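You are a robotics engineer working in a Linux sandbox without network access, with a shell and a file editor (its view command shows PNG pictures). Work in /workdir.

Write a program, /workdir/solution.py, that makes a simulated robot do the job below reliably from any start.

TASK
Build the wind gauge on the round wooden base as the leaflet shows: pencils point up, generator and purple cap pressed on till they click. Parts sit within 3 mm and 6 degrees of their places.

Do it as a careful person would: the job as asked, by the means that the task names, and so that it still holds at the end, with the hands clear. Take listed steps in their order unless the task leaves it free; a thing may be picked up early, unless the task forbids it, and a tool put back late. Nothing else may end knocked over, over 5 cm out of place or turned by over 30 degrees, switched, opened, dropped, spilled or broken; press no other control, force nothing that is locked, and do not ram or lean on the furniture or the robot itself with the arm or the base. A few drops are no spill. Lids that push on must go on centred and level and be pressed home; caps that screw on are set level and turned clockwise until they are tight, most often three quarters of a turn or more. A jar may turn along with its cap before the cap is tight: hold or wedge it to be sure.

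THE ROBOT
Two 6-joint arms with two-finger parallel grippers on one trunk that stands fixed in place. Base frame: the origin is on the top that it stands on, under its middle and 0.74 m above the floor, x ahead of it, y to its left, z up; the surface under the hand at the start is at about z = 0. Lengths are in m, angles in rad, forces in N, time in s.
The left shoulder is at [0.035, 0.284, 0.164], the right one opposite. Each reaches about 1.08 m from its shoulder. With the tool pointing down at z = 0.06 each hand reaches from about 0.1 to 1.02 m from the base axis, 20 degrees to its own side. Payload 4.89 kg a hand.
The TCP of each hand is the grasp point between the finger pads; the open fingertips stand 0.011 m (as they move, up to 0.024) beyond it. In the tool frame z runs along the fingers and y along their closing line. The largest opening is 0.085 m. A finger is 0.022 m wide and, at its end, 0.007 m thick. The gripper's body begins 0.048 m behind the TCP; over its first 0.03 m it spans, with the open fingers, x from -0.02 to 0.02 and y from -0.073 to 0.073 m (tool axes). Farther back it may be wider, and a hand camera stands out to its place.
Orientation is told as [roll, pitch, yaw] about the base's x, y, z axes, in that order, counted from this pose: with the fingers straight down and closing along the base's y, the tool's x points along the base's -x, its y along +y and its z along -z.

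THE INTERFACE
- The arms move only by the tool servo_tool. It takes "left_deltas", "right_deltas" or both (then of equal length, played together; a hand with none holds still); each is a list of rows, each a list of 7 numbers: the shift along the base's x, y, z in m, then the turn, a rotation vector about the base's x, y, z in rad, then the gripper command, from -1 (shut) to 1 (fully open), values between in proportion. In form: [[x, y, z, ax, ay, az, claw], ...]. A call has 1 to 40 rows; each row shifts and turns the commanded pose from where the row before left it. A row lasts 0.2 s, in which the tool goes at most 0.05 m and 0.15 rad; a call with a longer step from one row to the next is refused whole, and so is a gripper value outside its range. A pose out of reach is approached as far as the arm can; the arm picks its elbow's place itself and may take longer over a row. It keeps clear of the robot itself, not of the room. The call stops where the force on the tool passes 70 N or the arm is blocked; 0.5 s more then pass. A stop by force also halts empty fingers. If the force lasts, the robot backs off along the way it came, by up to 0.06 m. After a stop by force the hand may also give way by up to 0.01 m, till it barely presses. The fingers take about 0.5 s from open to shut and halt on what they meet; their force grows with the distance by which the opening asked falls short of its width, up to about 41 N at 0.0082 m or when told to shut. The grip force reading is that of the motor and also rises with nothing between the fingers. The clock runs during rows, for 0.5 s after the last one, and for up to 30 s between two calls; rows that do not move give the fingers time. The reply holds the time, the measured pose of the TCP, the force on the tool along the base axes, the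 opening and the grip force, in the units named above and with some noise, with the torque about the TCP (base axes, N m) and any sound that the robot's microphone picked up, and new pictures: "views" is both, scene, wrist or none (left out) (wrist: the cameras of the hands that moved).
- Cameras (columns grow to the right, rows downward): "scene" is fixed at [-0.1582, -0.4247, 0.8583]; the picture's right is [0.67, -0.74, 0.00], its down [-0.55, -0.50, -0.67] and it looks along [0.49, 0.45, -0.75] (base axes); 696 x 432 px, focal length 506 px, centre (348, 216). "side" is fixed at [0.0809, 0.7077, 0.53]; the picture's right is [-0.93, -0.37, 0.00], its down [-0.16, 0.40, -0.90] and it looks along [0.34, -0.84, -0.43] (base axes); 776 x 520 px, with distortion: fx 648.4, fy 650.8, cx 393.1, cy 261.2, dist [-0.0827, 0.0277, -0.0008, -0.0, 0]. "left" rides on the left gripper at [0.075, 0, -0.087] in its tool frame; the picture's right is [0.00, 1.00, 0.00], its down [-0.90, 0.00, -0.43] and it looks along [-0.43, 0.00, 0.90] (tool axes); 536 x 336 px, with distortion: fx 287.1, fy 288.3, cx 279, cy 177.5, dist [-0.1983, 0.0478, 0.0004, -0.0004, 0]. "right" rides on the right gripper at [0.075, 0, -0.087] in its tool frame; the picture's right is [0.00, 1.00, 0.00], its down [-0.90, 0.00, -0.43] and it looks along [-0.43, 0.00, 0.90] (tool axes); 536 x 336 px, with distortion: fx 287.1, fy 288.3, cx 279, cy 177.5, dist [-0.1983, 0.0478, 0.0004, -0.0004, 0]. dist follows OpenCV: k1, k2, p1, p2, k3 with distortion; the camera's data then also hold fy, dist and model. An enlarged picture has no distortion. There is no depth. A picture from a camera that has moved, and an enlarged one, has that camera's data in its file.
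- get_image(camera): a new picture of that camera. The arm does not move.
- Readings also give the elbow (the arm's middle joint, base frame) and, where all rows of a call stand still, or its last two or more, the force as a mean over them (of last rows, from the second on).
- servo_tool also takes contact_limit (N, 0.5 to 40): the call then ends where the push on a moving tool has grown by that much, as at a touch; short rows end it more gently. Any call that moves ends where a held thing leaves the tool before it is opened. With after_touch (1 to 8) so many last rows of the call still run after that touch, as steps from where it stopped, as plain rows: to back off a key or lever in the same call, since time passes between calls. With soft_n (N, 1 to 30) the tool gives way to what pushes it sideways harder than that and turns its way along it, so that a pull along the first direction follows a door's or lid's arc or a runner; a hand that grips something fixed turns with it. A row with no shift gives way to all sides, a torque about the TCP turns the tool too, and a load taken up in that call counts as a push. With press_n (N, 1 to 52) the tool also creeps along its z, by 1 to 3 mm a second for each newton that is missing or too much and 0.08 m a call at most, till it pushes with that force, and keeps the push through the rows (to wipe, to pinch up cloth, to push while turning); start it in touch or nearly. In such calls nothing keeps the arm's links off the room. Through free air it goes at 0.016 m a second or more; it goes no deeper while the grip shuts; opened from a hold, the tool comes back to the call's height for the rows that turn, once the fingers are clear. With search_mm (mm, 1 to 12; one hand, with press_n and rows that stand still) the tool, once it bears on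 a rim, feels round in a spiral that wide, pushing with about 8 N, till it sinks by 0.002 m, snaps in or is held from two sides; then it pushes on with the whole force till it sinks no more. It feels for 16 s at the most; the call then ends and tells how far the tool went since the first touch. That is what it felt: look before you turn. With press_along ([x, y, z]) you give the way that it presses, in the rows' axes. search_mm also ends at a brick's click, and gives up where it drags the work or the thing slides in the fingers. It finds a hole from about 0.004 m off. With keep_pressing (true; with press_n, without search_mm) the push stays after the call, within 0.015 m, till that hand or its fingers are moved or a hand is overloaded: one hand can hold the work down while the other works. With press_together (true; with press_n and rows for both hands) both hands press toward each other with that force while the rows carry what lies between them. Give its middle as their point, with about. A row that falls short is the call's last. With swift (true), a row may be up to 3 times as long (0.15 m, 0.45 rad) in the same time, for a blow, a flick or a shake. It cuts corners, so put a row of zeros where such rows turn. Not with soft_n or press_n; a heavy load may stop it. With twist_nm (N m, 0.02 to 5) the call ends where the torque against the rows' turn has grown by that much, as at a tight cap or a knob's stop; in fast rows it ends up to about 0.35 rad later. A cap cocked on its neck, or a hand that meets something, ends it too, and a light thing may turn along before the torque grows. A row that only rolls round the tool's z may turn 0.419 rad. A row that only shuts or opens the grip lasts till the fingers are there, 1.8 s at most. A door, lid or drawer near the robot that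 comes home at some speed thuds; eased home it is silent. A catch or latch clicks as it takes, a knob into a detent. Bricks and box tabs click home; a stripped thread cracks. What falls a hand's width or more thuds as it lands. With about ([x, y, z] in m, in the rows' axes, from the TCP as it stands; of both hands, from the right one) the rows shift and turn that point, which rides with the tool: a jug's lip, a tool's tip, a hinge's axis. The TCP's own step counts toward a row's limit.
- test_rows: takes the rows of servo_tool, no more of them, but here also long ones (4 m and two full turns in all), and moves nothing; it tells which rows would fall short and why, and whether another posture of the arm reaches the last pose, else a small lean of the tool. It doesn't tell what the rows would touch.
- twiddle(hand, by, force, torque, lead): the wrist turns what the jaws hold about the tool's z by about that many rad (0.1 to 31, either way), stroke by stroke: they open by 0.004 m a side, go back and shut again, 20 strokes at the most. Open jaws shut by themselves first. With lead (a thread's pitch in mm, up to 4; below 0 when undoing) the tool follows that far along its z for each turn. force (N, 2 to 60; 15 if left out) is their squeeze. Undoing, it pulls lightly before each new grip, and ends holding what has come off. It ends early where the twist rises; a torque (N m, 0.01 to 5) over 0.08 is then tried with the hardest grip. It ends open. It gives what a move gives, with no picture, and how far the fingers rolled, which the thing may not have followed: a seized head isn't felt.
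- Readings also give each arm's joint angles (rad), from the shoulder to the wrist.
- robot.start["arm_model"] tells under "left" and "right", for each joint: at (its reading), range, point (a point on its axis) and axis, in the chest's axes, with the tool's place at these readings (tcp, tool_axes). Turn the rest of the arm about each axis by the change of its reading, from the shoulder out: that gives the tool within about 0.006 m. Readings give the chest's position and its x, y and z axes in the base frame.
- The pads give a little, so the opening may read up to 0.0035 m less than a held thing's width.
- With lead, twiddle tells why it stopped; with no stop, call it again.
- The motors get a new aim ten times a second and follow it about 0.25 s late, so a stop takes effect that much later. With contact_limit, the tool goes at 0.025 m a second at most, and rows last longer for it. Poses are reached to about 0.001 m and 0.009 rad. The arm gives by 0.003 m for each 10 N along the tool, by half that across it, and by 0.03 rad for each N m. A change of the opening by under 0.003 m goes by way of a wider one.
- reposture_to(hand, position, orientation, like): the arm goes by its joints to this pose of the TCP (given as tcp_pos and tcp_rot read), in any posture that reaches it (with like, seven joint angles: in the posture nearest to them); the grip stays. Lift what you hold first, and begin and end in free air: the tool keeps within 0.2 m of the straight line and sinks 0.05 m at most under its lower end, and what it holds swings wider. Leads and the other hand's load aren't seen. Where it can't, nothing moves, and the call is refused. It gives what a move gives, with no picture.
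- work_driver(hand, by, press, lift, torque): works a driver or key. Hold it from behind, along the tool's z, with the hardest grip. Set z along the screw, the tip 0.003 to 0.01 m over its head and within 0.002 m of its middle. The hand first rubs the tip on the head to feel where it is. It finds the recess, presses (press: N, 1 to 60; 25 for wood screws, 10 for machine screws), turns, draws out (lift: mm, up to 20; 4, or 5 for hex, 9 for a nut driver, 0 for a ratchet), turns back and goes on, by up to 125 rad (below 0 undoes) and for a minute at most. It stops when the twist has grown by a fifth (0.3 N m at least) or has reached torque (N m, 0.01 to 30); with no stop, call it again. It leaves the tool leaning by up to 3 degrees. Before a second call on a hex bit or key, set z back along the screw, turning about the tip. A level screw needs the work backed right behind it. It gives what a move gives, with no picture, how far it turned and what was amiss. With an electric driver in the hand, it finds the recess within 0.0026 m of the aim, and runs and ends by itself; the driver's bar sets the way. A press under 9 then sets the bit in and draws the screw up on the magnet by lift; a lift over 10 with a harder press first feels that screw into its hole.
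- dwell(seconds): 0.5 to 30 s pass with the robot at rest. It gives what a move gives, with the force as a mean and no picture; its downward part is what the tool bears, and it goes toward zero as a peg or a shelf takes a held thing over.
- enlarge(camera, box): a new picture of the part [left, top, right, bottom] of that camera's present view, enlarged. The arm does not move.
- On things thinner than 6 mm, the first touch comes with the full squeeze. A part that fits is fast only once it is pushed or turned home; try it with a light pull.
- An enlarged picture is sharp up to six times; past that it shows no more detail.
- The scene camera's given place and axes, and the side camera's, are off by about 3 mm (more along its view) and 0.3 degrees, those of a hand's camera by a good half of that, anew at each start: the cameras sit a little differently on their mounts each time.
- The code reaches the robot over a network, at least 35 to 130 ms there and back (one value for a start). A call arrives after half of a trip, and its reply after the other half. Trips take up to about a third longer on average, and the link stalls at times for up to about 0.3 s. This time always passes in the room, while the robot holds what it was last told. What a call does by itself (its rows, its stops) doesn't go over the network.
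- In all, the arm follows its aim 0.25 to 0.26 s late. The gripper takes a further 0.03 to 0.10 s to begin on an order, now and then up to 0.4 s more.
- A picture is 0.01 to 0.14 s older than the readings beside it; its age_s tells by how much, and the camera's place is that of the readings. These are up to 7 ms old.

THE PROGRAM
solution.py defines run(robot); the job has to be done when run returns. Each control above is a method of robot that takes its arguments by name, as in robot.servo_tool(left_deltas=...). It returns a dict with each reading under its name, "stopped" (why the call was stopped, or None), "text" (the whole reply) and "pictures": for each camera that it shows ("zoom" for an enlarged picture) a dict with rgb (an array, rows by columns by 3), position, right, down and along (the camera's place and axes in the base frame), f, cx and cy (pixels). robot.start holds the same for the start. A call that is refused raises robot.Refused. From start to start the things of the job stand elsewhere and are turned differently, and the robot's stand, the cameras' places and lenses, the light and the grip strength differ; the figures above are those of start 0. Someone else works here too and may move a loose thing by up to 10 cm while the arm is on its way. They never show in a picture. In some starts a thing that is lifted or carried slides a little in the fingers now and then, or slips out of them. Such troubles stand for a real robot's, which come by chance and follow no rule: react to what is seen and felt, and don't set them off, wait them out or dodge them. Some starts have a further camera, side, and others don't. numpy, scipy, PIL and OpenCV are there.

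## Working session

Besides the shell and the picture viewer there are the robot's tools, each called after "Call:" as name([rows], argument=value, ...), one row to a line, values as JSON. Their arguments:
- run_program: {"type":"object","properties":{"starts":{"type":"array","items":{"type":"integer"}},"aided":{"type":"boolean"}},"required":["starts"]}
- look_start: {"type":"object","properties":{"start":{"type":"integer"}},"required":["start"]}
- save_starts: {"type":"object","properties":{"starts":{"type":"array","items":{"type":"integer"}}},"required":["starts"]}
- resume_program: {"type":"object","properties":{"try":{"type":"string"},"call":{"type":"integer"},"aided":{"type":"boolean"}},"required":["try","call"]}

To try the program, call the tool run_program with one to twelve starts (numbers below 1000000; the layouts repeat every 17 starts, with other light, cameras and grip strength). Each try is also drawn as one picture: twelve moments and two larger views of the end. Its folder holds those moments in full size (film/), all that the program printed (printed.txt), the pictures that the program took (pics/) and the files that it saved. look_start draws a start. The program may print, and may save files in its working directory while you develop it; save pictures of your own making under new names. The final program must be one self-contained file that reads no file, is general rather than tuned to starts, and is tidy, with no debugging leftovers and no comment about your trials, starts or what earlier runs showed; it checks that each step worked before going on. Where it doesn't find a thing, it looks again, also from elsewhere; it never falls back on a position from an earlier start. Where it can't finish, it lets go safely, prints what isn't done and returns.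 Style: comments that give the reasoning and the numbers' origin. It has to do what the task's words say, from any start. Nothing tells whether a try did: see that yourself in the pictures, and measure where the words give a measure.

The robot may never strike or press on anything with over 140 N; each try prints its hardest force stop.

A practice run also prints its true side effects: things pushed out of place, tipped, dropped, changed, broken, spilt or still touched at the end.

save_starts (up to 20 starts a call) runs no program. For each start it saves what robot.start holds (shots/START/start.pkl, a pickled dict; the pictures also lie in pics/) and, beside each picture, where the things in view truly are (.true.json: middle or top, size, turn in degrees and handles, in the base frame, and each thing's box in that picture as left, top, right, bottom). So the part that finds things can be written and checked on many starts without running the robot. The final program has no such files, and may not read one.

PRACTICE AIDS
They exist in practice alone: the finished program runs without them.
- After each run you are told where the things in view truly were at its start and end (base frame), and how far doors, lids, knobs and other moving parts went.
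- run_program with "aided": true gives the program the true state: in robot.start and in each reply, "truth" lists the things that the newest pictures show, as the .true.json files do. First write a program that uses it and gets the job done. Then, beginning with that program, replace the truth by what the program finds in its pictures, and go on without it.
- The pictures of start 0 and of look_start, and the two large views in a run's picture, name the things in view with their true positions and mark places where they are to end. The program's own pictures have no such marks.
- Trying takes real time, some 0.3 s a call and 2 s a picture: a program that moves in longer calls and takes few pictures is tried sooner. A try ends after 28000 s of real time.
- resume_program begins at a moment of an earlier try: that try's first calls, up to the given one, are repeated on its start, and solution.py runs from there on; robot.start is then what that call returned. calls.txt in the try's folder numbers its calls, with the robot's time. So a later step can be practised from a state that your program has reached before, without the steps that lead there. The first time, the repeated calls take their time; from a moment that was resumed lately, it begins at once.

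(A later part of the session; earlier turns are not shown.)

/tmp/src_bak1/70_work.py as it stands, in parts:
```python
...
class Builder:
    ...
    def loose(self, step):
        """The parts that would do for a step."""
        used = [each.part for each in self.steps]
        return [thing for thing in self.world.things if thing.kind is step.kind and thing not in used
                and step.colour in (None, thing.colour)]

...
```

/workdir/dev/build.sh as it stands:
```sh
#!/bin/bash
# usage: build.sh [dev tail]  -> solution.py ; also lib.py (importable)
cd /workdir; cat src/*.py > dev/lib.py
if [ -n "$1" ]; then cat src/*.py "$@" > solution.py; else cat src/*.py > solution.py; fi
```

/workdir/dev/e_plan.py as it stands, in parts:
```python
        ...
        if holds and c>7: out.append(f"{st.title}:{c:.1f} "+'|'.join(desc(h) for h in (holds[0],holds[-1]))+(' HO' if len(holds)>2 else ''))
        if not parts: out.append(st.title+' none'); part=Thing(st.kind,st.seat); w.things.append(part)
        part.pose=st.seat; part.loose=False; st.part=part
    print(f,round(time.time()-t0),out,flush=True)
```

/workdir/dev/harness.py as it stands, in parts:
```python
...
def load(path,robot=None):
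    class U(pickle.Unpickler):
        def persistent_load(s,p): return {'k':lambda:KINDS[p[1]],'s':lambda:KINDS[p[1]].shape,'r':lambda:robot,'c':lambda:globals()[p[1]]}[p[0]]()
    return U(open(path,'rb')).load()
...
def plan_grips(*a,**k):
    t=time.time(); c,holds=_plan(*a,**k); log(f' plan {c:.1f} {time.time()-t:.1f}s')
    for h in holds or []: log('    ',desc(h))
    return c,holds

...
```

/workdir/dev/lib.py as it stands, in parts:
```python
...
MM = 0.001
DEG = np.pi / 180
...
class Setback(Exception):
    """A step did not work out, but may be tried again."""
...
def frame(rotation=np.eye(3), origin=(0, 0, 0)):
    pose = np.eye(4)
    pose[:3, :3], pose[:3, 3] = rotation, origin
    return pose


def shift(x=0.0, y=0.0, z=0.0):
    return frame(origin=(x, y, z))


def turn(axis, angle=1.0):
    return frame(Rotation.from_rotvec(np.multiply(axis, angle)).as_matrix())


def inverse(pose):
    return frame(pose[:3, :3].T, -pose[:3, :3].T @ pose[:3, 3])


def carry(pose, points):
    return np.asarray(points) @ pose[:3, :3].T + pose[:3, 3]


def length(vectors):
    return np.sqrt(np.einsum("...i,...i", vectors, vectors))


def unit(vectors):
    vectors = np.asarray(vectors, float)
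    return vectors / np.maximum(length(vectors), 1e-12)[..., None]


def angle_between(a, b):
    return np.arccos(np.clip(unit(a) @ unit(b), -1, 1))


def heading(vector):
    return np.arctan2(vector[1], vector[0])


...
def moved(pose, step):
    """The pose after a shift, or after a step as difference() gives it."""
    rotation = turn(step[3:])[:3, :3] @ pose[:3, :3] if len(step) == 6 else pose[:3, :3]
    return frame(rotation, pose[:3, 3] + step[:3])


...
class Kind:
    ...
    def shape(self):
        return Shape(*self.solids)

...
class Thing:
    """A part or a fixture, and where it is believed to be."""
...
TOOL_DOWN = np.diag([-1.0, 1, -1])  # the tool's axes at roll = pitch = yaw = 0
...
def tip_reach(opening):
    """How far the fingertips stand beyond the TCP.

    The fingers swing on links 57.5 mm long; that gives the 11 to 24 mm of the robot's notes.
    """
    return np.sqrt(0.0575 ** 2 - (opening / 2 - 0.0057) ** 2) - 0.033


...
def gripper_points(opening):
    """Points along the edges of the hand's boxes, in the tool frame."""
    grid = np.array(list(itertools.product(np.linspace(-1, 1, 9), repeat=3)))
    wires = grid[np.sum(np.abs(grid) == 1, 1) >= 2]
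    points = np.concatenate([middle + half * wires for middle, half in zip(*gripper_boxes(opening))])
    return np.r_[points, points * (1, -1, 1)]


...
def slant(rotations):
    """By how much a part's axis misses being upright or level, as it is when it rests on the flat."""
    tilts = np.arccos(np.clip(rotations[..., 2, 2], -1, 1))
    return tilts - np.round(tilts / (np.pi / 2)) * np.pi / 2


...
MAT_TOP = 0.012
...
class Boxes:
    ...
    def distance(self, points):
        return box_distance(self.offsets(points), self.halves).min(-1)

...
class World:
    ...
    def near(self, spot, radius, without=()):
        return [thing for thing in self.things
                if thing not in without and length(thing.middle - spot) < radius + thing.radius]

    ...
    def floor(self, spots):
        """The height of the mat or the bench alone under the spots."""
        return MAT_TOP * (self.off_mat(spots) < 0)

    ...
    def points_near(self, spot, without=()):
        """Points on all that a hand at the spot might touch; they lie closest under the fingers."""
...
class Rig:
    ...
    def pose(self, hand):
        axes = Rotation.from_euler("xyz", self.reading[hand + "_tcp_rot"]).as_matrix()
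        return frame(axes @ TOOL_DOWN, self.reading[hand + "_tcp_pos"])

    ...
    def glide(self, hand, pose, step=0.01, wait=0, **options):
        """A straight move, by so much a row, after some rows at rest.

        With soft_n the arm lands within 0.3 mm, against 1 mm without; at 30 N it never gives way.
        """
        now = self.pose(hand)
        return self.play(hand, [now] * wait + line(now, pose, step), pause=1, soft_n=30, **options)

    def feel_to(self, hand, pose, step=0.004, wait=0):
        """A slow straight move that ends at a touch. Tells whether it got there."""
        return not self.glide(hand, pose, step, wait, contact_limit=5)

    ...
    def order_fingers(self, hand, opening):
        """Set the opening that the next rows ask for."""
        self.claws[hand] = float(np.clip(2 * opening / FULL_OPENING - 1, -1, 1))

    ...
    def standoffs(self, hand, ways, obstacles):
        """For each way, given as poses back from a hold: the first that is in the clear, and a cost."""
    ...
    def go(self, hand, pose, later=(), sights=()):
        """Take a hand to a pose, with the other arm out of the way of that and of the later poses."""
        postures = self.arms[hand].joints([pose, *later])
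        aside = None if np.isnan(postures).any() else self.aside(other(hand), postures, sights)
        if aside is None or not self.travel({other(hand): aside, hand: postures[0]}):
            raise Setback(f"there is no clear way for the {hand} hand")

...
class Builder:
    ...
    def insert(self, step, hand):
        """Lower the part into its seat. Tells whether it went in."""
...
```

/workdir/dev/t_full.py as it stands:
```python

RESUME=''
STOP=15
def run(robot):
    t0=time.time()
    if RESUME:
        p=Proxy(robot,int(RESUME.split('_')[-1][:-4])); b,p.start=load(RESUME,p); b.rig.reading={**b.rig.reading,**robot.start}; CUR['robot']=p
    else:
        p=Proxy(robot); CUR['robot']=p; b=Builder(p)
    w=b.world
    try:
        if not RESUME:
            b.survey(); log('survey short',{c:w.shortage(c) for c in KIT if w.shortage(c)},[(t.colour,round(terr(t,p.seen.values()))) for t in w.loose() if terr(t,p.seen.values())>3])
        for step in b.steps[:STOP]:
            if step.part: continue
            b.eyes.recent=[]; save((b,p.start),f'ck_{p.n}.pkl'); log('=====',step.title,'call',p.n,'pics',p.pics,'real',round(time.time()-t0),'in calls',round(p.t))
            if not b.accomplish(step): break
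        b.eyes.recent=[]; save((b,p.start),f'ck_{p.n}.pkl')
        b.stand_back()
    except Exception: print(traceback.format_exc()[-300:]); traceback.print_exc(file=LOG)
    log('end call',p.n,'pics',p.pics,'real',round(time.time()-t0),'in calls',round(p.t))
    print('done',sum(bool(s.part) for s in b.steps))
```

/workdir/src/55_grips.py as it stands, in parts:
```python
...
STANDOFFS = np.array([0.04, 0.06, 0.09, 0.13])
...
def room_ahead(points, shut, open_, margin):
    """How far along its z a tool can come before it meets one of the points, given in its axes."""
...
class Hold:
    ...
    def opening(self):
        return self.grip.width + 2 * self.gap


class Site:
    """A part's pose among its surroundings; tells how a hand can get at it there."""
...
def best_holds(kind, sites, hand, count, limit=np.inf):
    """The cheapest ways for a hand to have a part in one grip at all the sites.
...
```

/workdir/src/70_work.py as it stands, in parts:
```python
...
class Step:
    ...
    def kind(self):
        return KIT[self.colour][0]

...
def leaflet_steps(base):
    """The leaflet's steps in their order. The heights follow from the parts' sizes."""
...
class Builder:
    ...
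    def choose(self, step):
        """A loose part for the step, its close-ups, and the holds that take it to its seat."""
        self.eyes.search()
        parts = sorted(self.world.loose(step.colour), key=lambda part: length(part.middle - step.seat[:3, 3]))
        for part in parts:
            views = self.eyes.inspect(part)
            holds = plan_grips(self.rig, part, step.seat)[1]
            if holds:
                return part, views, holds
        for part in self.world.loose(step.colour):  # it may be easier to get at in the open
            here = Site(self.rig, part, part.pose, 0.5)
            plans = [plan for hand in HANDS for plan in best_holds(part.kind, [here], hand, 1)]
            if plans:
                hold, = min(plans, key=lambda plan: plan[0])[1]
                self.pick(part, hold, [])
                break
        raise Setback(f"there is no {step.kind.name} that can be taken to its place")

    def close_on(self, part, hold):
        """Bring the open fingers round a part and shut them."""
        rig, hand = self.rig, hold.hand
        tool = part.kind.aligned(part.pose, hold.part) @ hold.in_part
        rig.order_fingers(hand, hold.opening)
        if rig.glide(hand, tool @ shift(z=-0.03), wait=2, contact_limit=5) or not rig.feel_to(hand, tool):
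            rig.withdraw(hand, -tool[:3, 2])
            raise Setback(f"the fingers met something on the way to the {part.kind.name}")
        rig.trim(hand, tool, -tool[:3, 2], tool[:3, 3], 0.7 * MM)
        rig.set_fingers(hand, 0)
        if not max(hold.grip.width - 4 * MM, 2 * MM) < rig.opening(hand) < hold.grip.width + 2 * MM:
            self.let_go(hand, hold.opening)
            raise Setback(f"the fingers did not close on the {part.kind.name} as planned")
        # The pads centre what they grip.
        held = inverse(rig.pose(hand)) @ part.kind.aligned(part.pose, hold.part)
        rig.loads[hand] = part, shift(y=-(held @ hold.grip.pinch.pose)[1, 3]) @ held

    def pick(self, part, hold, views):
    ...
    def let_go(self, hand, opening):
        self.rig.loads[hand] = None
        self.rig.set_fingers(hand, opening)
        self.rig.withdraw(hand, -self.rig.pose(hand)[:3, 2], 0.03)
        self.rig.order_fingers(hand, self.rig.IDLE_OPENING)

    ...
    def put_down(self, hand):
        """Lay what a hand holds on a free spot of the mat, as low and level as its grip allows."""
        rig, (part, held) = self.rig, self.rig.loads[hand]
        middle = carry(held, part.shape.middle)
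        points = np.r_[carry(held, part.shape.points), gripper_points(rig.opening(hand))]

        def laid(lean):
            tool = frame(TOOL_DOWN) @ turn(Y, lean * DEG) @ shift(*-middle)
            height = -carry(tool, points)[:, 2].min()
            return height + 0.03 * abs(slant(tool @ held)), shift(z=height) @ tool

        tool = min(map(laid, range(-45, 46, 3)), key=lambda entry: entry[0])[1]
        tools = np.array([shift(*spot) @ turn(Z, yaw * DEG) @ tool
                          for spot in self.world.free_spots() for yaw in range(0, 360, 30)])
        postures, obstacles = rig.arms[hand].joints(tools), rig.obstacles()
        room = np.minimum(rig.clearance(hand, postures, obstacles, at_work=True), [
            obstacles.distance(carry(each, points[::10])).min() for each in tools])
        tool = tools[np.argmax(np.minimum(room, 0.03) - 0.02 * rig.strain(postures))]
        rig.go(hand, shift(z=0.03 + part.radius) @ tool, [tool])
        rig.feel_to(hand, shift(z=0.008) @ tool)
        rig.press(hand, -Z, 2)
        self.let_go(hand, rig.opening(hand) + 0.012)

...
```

```bash
cd /workdir && grep -E "rec.*white" runs/018_start6/log.txt | cut -c1-150; grep -E "rec.*(white|purple)" runs/018_start5/log.txt runs/018_start1/log.txt | cut -c1-170
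```

```text
   rec037_3_white at[282.55 -77.51  24.77] tilt91 ev70 like[0.55] err6.0 t2.3
   rec043_8_white at[223.47 193.3   43.78] tilt117 ev-1 like[0.34] err198.9 t4.6
   rec049_12_white at[328.07  25.52  29.74] tilt30 ev134 like[0.72] err9.0 t3.7
   rec050_15_white at[185.47  13.86   5.33] tilt113 ev-75 like[0.14 0.28] err135.4 t11.7
   rec051_18_white at[444.71  63.91  53.82] tilt127 ev17 like[0.4] err36.8 t8.0
   rec057_23_white at[471.63 156.16  31.04] tilt165 ev17 like[0.43 0.26] err108.2 t14.1
   rec058_26_white at[472.02 218.81  27.7 ] tilt177 ev18 like[0.47 0.15] err168.5 t11.4
   rec059_29_white at[470.29 336.48  49.09] tilt144 ev39 like[0.47] err285.9 t7.4
   rec060_32_white at[483.82 377.98  34.27] tilt153 ev16 like[0.42 0.23] err327.6 t11.5
   rec064_35_white at[ 478.21 -115.67   15.18] tilt94 ev38 like[0.64 0.33 0.32] err5.5 t16.8
   rec065_38_white at[511.28  69.46  14.08] tilt15 ev16 like[0.47 0.26 0.24] err75.1 t13.3
   rec087_44_white at[134.73 363.21  31.47] tilt91 ev-8 like[0.28] err389.1 t4.5
   rec105_49_white at[331.86  29.11  23.67] tilt31 ev93 like[0.92 0.51] err2.0 t3.5
   rec107_51_white at[489.21  12.6   18.58] tilt29 ev-11 like[0.37 0.23 0.3 ] err65.9 t6.0
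   rec108_54_white at[483.04  47.24  50.25] tilt100 ev25 like[0.46 0.22] err55.2 t2.9
   rec109_57_white at[495.92  73.62  48.2 ] tilt156 ev26 like[0.43] err67.8 t1.1
   rec110_60_white at[504.01  40.13  22.41] tilt141 ev-4 like[0.46 0.02 0.19] err67.5 t2.6
   rec111_63_white at[398.48 121.93  47.7 ] tilt137 ev3 like[0.36] err83.7 t1.1
   rec121_69_white at[197.54 -55.77  20.01] tilt8 ev-1 like[0.47 0.41 0.45] err89.3 t4.9
   rec122_72_white at[277.8  -83.95  21.11] tilt153 ev11 like[0.48 0.38 0.36] err8.8 t4.3
   rec123_75_white at[ 197.44 -107.61   33.55] tilt5 ev45 like[0.51 0.46] err92.6 t2.0
   rec127_78_white at[143.88 432.7    7.55] tilt153 ev5 like[0.39] err446.5 t1.0
   rec128_81_white at[154.12 396.59  32.8 ] tilt132 ev3 like[0.36] err409.4 t1.3
   rec138_87_white at[134.9  374.8   10.13] tilt142 ev-36 like[0.28 0.2 ] err399.1 t2.0
   rec153_91_white at[259.63 255.97  16.63] tilt149 ev-55 like[0.17] err239.2 t2.6
   rec158_95_white at[405.32 592.31  31.11] tilt151 ev44 like[0.5] err539.4 t1.3
   rec159_98_white at[380.46 256.65  24.17] tilt35 ev-12 like[0.22] err210.7 t1.4
   rec167_101_white at[491.83  16.71  19.8 ] tilt149 ev1 like[0.41 0.22 0.26] err65.5 t2.8
   rec171_104_white at[462.43 -65.47  49.24] tilt46 ev-10 like[0.36  nan] err62.3 t2.4
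   rec182_111_white at[348.54 270.45  61.5 ] tilt92 ev8 like[0.07 0.29] err238.0 t2.4
runs/018_start5/log.txt:   rec033_2_purple at[417.94 -88.03  19.61] tilt80 ev47 like[0.93] err1.5 t0.9
runs/018_start5/log.txt:   rec034_3_white at[210.21 -22.78  45.99] tilt91 ev10 like[0.43] err148.0 t2.5
runs/018_start5/log.txt:   rec035_6_white at[141.82  17.01  13.12] tilt99 ev-13 like[0.23] err221.4 t2.5
runs/018_start5/log.txt:   rec036_9_white at[350.16 -40.01  28.4 ] tilt59 ev-8 like[0.54] err8.3 t5.7
runs/018_start5/log.txt:   rec037_12_white at[350.66 -35.62  34.64] tilt33 ev46 like[0.59] err14.8 t3.2
runs/018_start5/log.txt:   rec044_17_white at[110.19 499.33  23.8 ] tilt91 ev-17 like[0.26] err235.5 t6.4
runs/018_start5/log.txt:   rec049_20_white at[193.68 274.15  22.59] tilt49 ev92 like[0.63] err9.0 t5.2
runs/018_start5/log.txt:   rec050_23_white at[179.89 273.42  17.56] tilt102 ev-8 like[0.33] err14.5 t7.4
runs/018_start5/log.txt:   rec054_26_white at[354.22 -41.23  23.17] tilt34 ev118 like[0.86 0.6  0.59] err1.6 t18.7
runs/018_start5/log.txt:   rec057_29_white at[410.76  24.25  21.46] tilt91 ev157 like[0.7  0.62] err3.3 t11.8
runs/018_start5/log.txt:   rec062_33_white at[490.12 433.49  24.72] tilt135 ev3 like[0.47 0.22 0.16] err335.0 t18.2
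runs/018_start5/log.txt:   rec066_36_purple at[418.67 -88.97  19.39] tilt23 ev47 like[0.87 0.63 0.71] err0.7 t6.9
runs/018_start5/log.txt:   rec067_37_white at[501.12  66.53  17.19] tilt32 ev-17 like[0.37 0.09 0.24] err97.9 t11.6
runs/018_start5/log.txt:   rec068_40_white at[481.8  -73.04  23.78] tilt164 ev-44 like[0.41 0.12 0.07] err119.0 t15.2
runs/018_start5/log.txt:   rec072_43_white at[193.68 278.94  15.31] tilt102 ev151 like[0.72 0.66] err0.8 t12.4
runs/018_start5/log.txt:   rec093_45_white at[415.95  23.88  30.02] tilt88 ev71 like[0.84] err11.4 t2.3
runs/018_start5/log.txt:   rec094_48_white at[480.84 247.86  46.22] tilt133 ev40 like[0.46] err183.2 t3.2
runs/018_start5/log.txt:   rec095_51_white at[497.58  71.84  42.34] tilt58 ev2 like[0.36] err99.9 t2.0
runs/018_start5/log.txt:   rec100_55_white at[105.91 336.49  15.96] tilt89 ev-25 like[0.3] err104.4 t3.6
runs/018_start1/log.txt:   rec033_2_white at[168.38 -71.32   3.92] tilt88 ev97 like[0.67] err3.9 t9.3
runs/018_start1/log.txt:   rec034_5_white at[227.01 -58.42  33.39] tilt83 ev67 like[0.41] err64.6 t5.4
runs/018_start1/log.txt:   rec035_8_white at[346.22 -27.51  31.78] tilt88 ev67 like[0.58] err10.3 t6.6
runs/018_start1/log.txt:   rec041_12_white at[119.24 481.6    9.71] tilt150 ev-31 like[0.24] err520.8 t7.4
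runs/018_start1/log.txt:   rec047_17_purple at[172.81 206.43   6.5 ] tilt175 ev29 like[0.59] err1.6 t1.3
runs/018_start1/log.txt:   rec053_20_white at[313.06 -17.74  28.89] tilt153 ev-4 like[0.37 0.18] err40.3 t10.4
runs/018_start1/log.txt:   rec054_23_white at[188.89  29.76  31.81] tilt176 ev21 like[0.41] err103.8 t6.4
runs/018_start1/log.txt:   rec055_26_white at[186.62  -2.8   14.3 ] tilt2 ev24 like[0.47 0.19] err68.9 t14.9
runs/018_start1/log.txt:   rec056_29_white at[298.86  68.71  49.3 ] tilt63 ev1 like[0.44 0.22] err114.7 t14.9
runs/018_start1/log.txt:   rec061_33_white at[447.29  77.24  19.68] tilt63 ev209 like[0.83 0.53 0.65] err0.5 t14.2
runs/018_start1/log.txt:   rec062_36_white at[402.7  186.67  42.51] tilt40 ev-10 like[0.36 0.18] err120.4 t7.3
runs/018_start1/log.txt:   rec066_39_white at[351.59 -29.8   23.53] tilt94 ev186 like[0.69 0.69 0.61] err0.8 t17.2
runs/018_start1/log.txt:   rec068_41_white at[454.17 -77.43  35.85] tilt64 ev2 like[0.51 0.13] err71.8 t5.9
runs/018_start1/log.txt:   rec073_45_white at[146.18 392.89  10.56] tilt164 ev-16 like[0.32] err436.3 t2.2
runs/018_start1/log.txt:   rec079_50_white at[143.96 403.76  18.22] tilt11 ev-2 like[0.34] err445.7 t2.1
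runs/018_start1/log.txt:   rec080_53_white at[376.47 325.33  33.74] tilt88 ev-32 like[0.22 0.23 0.25] err258.5 t3.0
runs/018_start1/log.txt:   rec084_56_white at[128.65 470.12   8.37] tilt151 ev-26 like[0.32 0.24] err506.0 t4.0
runs/018_start1/log.txt:   rec104_60_white at[478.32  81.74  40.58] tilt176 ev1 like[0.42 0.21] err37.8 t3.9
runs/018_start1/log.txt:   rec105_63_white at[479.15  56.45  33.95] tilt4 ev25 like[0.58 0.21] err40.6 t2.8
runs/018_start1/log.txt:   rec106_66_white at[479.78 -76.07  26.49] tilt172 ev-12 like[0.41 0.09] err79.6 t2.0
runs/018_start1/log.txt:   rec107_69_white at[505.46 140.35  32.91] tilt154 ev4 like[0.36  nan] err87.2 t5.3
runs/018_start1/log.txt:   rec108_72_white at[511.09  32.06  17.83] tilt33 ev-6 like[0.38 0.19] err78.3 t2.0
runs/018_start1/log.txt:   rec119_75_white at[ 71.9  327.84  25.28] tilt90 ev-29 like[0.33 0.12] err409.0 t2.7
runs/018_start1/log.txt:   rec134_82_white at[103.41 338.58  27.6 ] tilt116 ev-21 like[0.23  nan] err413.3 t4.1
runs/018_start1/log.txt:   rec148_87_white at[148.05 398.93  13.07] tilt160 ev7 like[0.38] err439.4 t1.3
runs/018_start1/log.txt:   rec153_91_white at[404.84 633.61  34.62] tilt164 ev44 like[0.47] err558.4 t1.3
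runs/018_start1/log.txt:   rec154_94_white at[398.75 259.78  44.24] tilt4 ev9 like[0.39] err190.6 t1.8
runs/018_start1/log.txt:   rec159_98_white at[505.74  78.34  25.47] tilt135 ev7 like[0.39 0.29] err59.0 t2.4
runs/018_start1/log.txt:   rec160_99_white at[457.38  12.18  49.21] tilt32 ev12 like[0.49 0.19] err43.1 t2.2
```

```bash
cd /workdir && python - <<'EOF'
import sys; sys.path.insert(0,'dev')
import cv2, numpy as np
fs=['runs/018_start6/rec049_12_white.jpg','runs/018_start6/rec105_49_white.jpg','runs/018_start5/rec054_26_white.jpg','runs/018_start1/rec047_17_purple.jpg']
ims=[cv2.imread(f)[:,:536] for f in fs]
cv2.imwrite('/tmp/o.png',np.vstack([np.hstack(ims[:2]),np.hstack(ims[2:])]))
EOF
```

```text
(no output)
```

View /tmp/o.png

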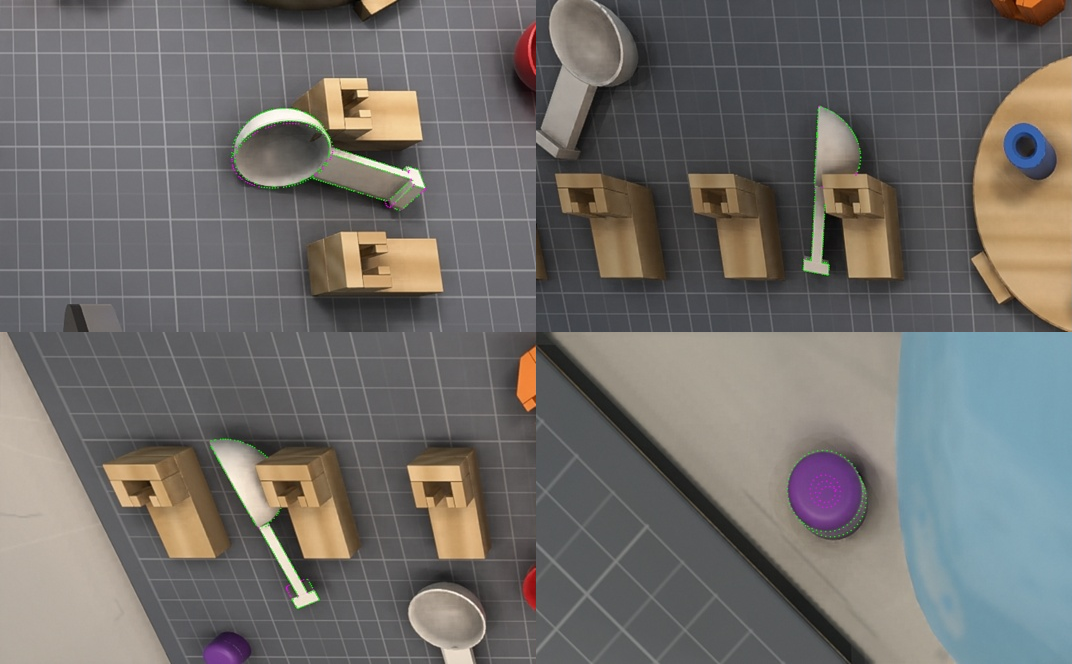

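```bash
cd /workdir && cat >> src/55_grips.py <<'EOF'
def landing(part, held, opening):
    """How a held part is best laid down: a cost, and the tool's pose when it lies at the origin.

    It should come down low and level, so as not to topple, and as upright as may be.
    """
    middle = carry(held, part.shape.middle)
    points = np.r_[part.shape.hull @ held[:3, :3].T + middle, gripper_points(opening)]
    leans = np.arange(-54, 55, 3) * DEG
    tools = np.array([frame(TOOL_DOWN) @ turn(Y, lean) @ shift(*-middle) for lean in leans])
    heights = -np.min(tools[:, 2, :3] @ points.T + tools[:, 2, 3:], 1)
    poses = tools @ held
    costs = 200 * heights + 8 * np.abs(slant(poses)) + leans ** 2
    if not part.kind.reversible:
        costs += 8 * np.maximum(-poses[:, 2, 2], 0)
    best = np.argmin(costs)
    return costs[best], shift(z=heights[best]) @ tools[best]


def plan_stopover(rig, part):
    """A good hold in which a part can be taken up to be laid down in the open, or None."""
    here = Site(rig, part, part.pose, 0.5)
    holds = [(cost + landing(part, inverse(hold.in_part), hold.grip.width)[0], hold)
             for hand in HANDS for cost, (hold,) in best_holds(part.kind, [here], hand, 200, 5)]
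    return min(holds, key=lambda entry: entry[0], default=(0, None))[1]


PUSH = 0.04  # takes a part clear of what it leans on


def plan_push(rig, part):
    """How shut fingers can push a part into the open: the hand, its first pose and its shift; or None."""
    points, obstacles = part.points(), rig.obstacles([part])
    around = rig.world.points_near(part.middle, [part])

    def dislike(way):
        passed = points + np.linspace(0, PUSH, 6)[1:, None, None] * way
        blocked = sum(thing.shape.holds(carry(inverse(thing.pose), passed)).mean()
                      for thing in rig.world.near(part.middle, 0.1, [part]))
        blocked += np.mean(passed[..., 2] < rig.world.floor(passed) - MM)
        return 30 * blocked - 100 * np.minimum(obstacles.distance(passed[-1]), 0.025).mean()

    options = []
    for way in sorted((slanted(90, bearing) for bearing in range(0, 360, 15)), key=dislike)[:8]:
        along, across = (points - part.middle) @ way, (points - part.middle) @ np.cross(Z, way)
        for aside, roll in itertools.product(np.arange(-4, 5) * 3 * MM, np.arange(4) * 90 * DEG):
            # Shut, the fingers span 22 by 28 mm, and 14 mm at their very tips.
            behind = along[np.abs(across - aside) < 0.017].min() - 0.017
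            start = (shift(*part.middle) @ turn(Z, heading(way)) @ shift(behind, aside)
                     @ frame(TOOL_DOWN) @ turn(Z, roll))
            start = start @ shift(z=min(room_ahead(carry(inverse(start), around - gone * way), 0, 0, 2 * MM)
                                        for gone in np.linspace(0, PUSH + 0.01, 4)))
            bite = points[np.abs(across - aside) < 6 * MM, 2].max(initial=0) - start[2, 3] + tip_reach(0)
            for hand in HANDS if bite > 3 * MM else ():
                ways = np.array([[start @ shift(z=-back) for back in (0, *STANDOFFS)]])
                cost = dislike(way) + 4 * MM / bite + abs(aside) / 0.01 + rig.standoffs(hand, ways, obstacles)[1][0]
                options += [(cost, hand, start, (PUSH + 0.01) * way)] if np.isfinite(cost) else []
    return min(options, key=lambda option: option[0])[1:] if options else None


EOF
python - <<'EOF'
def sub(path, old, new):
    s=open(path).read(); assert s.count(old)==1, (path, old); open(path,'w').write(s.replace(old,new))
p='/workdir/src/70_work.py'
s=open(p).read()
a=s.index('        for part in self.world.loose(step.colour):  # it may'); b=s.index('    def close_on')
s=s[:a]+'''        if not parts:
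            raise Setback(f"there is no {step.kind.name} to be seen")
        self.loosen(parts[-1], views)
        raise Setback(f"the {step.kind.name} had to be moved to get a grip on it")

    def loosen(self, part, views):
        """Make a part easier to get at: lay it down anew in the open, or push it out of its corner."""
        rig = self.rig
        if hold := plan_stopover(rig, part):
            self.pick(part, hold, views)
            self.put_down(hold.hand)
        elif push := plan_push(rig, part):
            hand, start, way = push
            rig.order_fingers(hand, 0)
            rig.go(hand, shift(z=0.08) @ start, [start, moved(start, way)])
            if rig.feel_to(hand, start) and rig.feel_to(hand, moved(start, way), 0.002):
                part.pose = moved(part.pose, PUSH * unit(way))
            rig.glide(hand, moved(rig.pose(hand), -3 * MM * unit(way)))
            self.let_go(hand, 0)

'''+s[b:]
a=s.index('        """Lay what a hand holds on a free spot'); b=s.index('        tools = np.array([shift(*spot)')
s=s[:a]+'''        """Lay what a hand holds on a free spot of the mat."""
        rig, (part, held) = self.rig, self.rig.loads[hand]
        points = np.r_[carry(held, part.shape.points), gripper_points(rig.opening(hand) + 0.012)][::10]
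        tool = landing(part, held, rig.opening(hand))[1]
'''+s[b:]
s=s.replace('carry(each, points[::10])','carry(each, points)')
open(p,'w').write(s)
EOF
tail -c 300 src/55_grips.py | cat -A | tail -4; grep -n -B3 "^def landing" src/55_grips.py
dev/build.sh dev/harness.py dev/t_full.py
cat > dev/e_p3.py <<'EOF'
from ld import *
def desc(h):
    T=h.tool; return f"{h.hand[0]} w{h.grip.width/MM:.0f} l{np.degrees(angle_between(T[:3,2],-Z)):.0f} az{np.degrees(heading(T[:3,2])):.0f} g{h.gap/MM:.0f} c{h.cost:.1f}+{h.grip.cost(h.depth):.1f}"
class R: pass
for f,col,at in (('runs/018_start6','white',(-3,-126,24)),('runs/018_start5','white',(19,-246,23))):
    r=R(); b,r.start=load(glob.glob(f+'/ck_*.pkl')[0],r); w=b.world
    part=min(w.loose(col),key=lambda p:length(p.middle-w.foot-np.array(at)*MM))
    t=time.time(); print(plan_stopover(b.rig,part),time.time()-t); h,s,way=plan_push(b.rig,part); print(h,(s[:3,3]-w.foot)*1000,s[:3,1],way*1000,time.time()-t)
# upside-down and lying parts in the open
r=R(); b,r.start=load(glob.glob('runs/018_start3/ck_*.pkl')[0],r); w=b.world
steps=leaflet_steps(w.things[0]); w.things=[t for t in w.things if not t.loose]
for st in steps:
    if st.title in('pencil 3','sleeve 3','deck','generator','hub','disc','cap'):
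      for tilt in (90,180):
       for yaw in (20,130):
        P=turn(Z,yaw*DEG)@turn(X,tilt*DEG)@shift(*-st.kind.shape.middle); P=shift(*(w.foot+(-0.09,-0.15,MAT_TOP-carry(P,st.kind.shape.points)[:,2].min())))@P
        part=Thing(st.kind,P,st.colour,True); w.things.append(part); t=time.time()
        c,holds=plan_grips(b.rig,part,st.seat); out=f'{st.title} {tilt} {yaw}: {c:.1f} '
        if holds: out+=' | '.join(desc(h) for h in (holds[0],holds[-1]))+(' HO' if len(holds)>2 else '')
        else:
            h=plan_stopover(b.rig,part)
            if h: c,T=landing(part,inverse(h.in_part),h.grip.width); Q=T@inverse(h.in_part); out+='STOP '+desc(h)+f' -> tilt {np.degrees(angle_between(Q[:3,2],Z)):.0f} fall {carry(Q,st.kind.shape.points)[:,2].min()*1000:.1f}'
        print(out,f'{time.time()-t:.0f}s',flush=True); w.things.remove(part)
    st.part=Thing(st.kind,st.seat,st.colour); w.things.append(st.part)
EOF
dev/py dev/e_p3.py
```

```text
                options += [(cost, hand, start, (PUSH + 0.01) * way)] if np.isfinite(cost) else []$
    return min(options, key=lambda option: option[0])[1:] if options else None$
$
$
210-    return min(plans, key=lambda plan: plan[0], default=(np.inf, None))
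211-
212-
213:def landing(part, held, opening):
None 1.4820852279663086
right [  48.87 -135.15   37.42] [-1. -0.  0.] [-50.   0.   0.] 3.1369314193725586
None 1.1673312187194824
left [  70.   -232.8    51.42] [0.97 0.26 0.  ] [-48.3  -12.94   0.  ] 9.381896018981934
pencil 3 90 20: 5.0 l w7 l0 az-160 g4 c0.2+0.4 | r w7 l0 az13 g4 c0.2+0.1 HO 4s
pencil 3 90 130: 5.0 l w7 l0 az-50 g4 c0.2+0.4 | r w7 l0 az13 g4 c0.2+0.1 HO 4s
pencil 3 180 20: 4.9 l w7 l30 az-85 g4 c0.4+0.1 | r w7 l0 az13 g4 c0.2+0.1 HO 2s
pencil 3 180 130: 4.9 l w7 l30 az-80 g4 c0.4+0.1 | r w7 l0 az13 g4 c0.2+0.1 HO 2s
sleeve 3 90 20: 3.8 r w15 l60 az-70 g4 c1.4+1.3 | r w15 l30 az135 g4 c1.2+1.3 2s
sleeve 3 90 130: 5.2 l w15 l30 az-140 g4 c0.5+0.9 | l w15 l60 az120 g4 c3.8+0.9 3s
sleeve 3 180 20: 0.6 l w15 l0 az-153 g4 c0.2+0.1 | l w15 l0 az13 g4 c0.4+0.1 0s
sleeve 3 180 130: 0.6 l w15 l0 az77 g4 c0.2+0.1 | l w15 l0 az13 g4 c0.4+0.1 0s
deck 90 20: 4.1 r w33 l61 az118 g4 c1.4+1.6 | r w33 l30 az165 g4 c1.1+1.6 1s
deck 90 130: 4.4 r w33 l47 az-155 g4 c0.8+1.3 | r w33 l45 az-45 g4 c2.3+1.3 1s
deck 180 20: 6.9 l w20 l30 az110 g4 c0.4+1.7 | r w33 l0 az13 g4 c0.2+0.4 HO 3s
deck 180 130: 7.0 l w20 l15 az-140 g4 c0.2+1.7 | r w33 l0 az13 g4 c0.2+0.5 HO 3s
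generator 90 20: 5.1 r w4 l60 az110 g4 c1.6+2.5 | r w4 l30 az150 g4 c1.1+2.5 3s
generator 90 130: 5.8 r w24 l30 az-140 g4 c0.5+1.5 | r w24 l60 az135 g4 c3.9+1.5 4s
generator 180 20: 6.9 r w24 l30 az-70 g4 c0.4+1.2 | l w24 l15 az135 g4 c0.4+0.6 HO 4s
generator 180 130: 6.9 r w24 l30 az-80 g4 c0.4+1.2 | l w24 l15 az135 g4 c0.4+0.6 HO 4s
hub 90 20: 3.1 l w36 l45 az110 g4 c0.7+0.1 | l w36 l45 az-90 g4 c2.3+0.1 0s
hub 90 130: 4.5 l w36 l30 az-140 g4 c0.5+0.1 | l w36 l60 az-90 g4 c3.9+0.1 1s
hub 180 20: 7.2 l w36 l15 az110 g4 c0.2+1.8 | r w36 l0 az13 g4 c0.3+0.6 HO 3s
hub 180 130: 7.2 l w36 l15 az130 g4 c0.2+1.8 | r w36 l0 az13 g4 c0.3+0.6 HO 3s
disc 90 20: 7.6 l w34 l45 az110 g4 c0.7+3.1 | l w34 l45 az-135 g2 c3.7+3.1 7s
disc 90 130: 8.8 l w34 l30 az40 g4 c0.5+2.7 | l w34 l60 az-165 g2 c5.6+2.7 8s
disc 180 20: 1.5 l w34 l0 az-63 g4 c0.2+1.1 | l w34 l0 az13 g4 c0.2+1.1 3s
disc 180 130: 1.5 l w34 l0 az-12 g4 c0.2+1.1 | l w34 l0 az13 g4 c0.2+1.1 3s
cap 90 20: 8.6 l w16 l15 az110 g4 c0.2+2.3 | l w16 l75 az-135 g4 c6.1+2.3 3s
cap 90 130: 8.8 l w16 l15 az-140 g4 c0.5+2.3 | l w16 l75 az-135 g4 c6.1+2.3 3s
cap 180 20: inf STOP r w16 l60 az155 g4 c1.4+1.4 -> tilt 90 fall 4.1 4s
cap 180 130: inf STOP r w16 l60 az-65 g4 c1.3+1.4 -> tilt 90 fall 4.1 4s
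```

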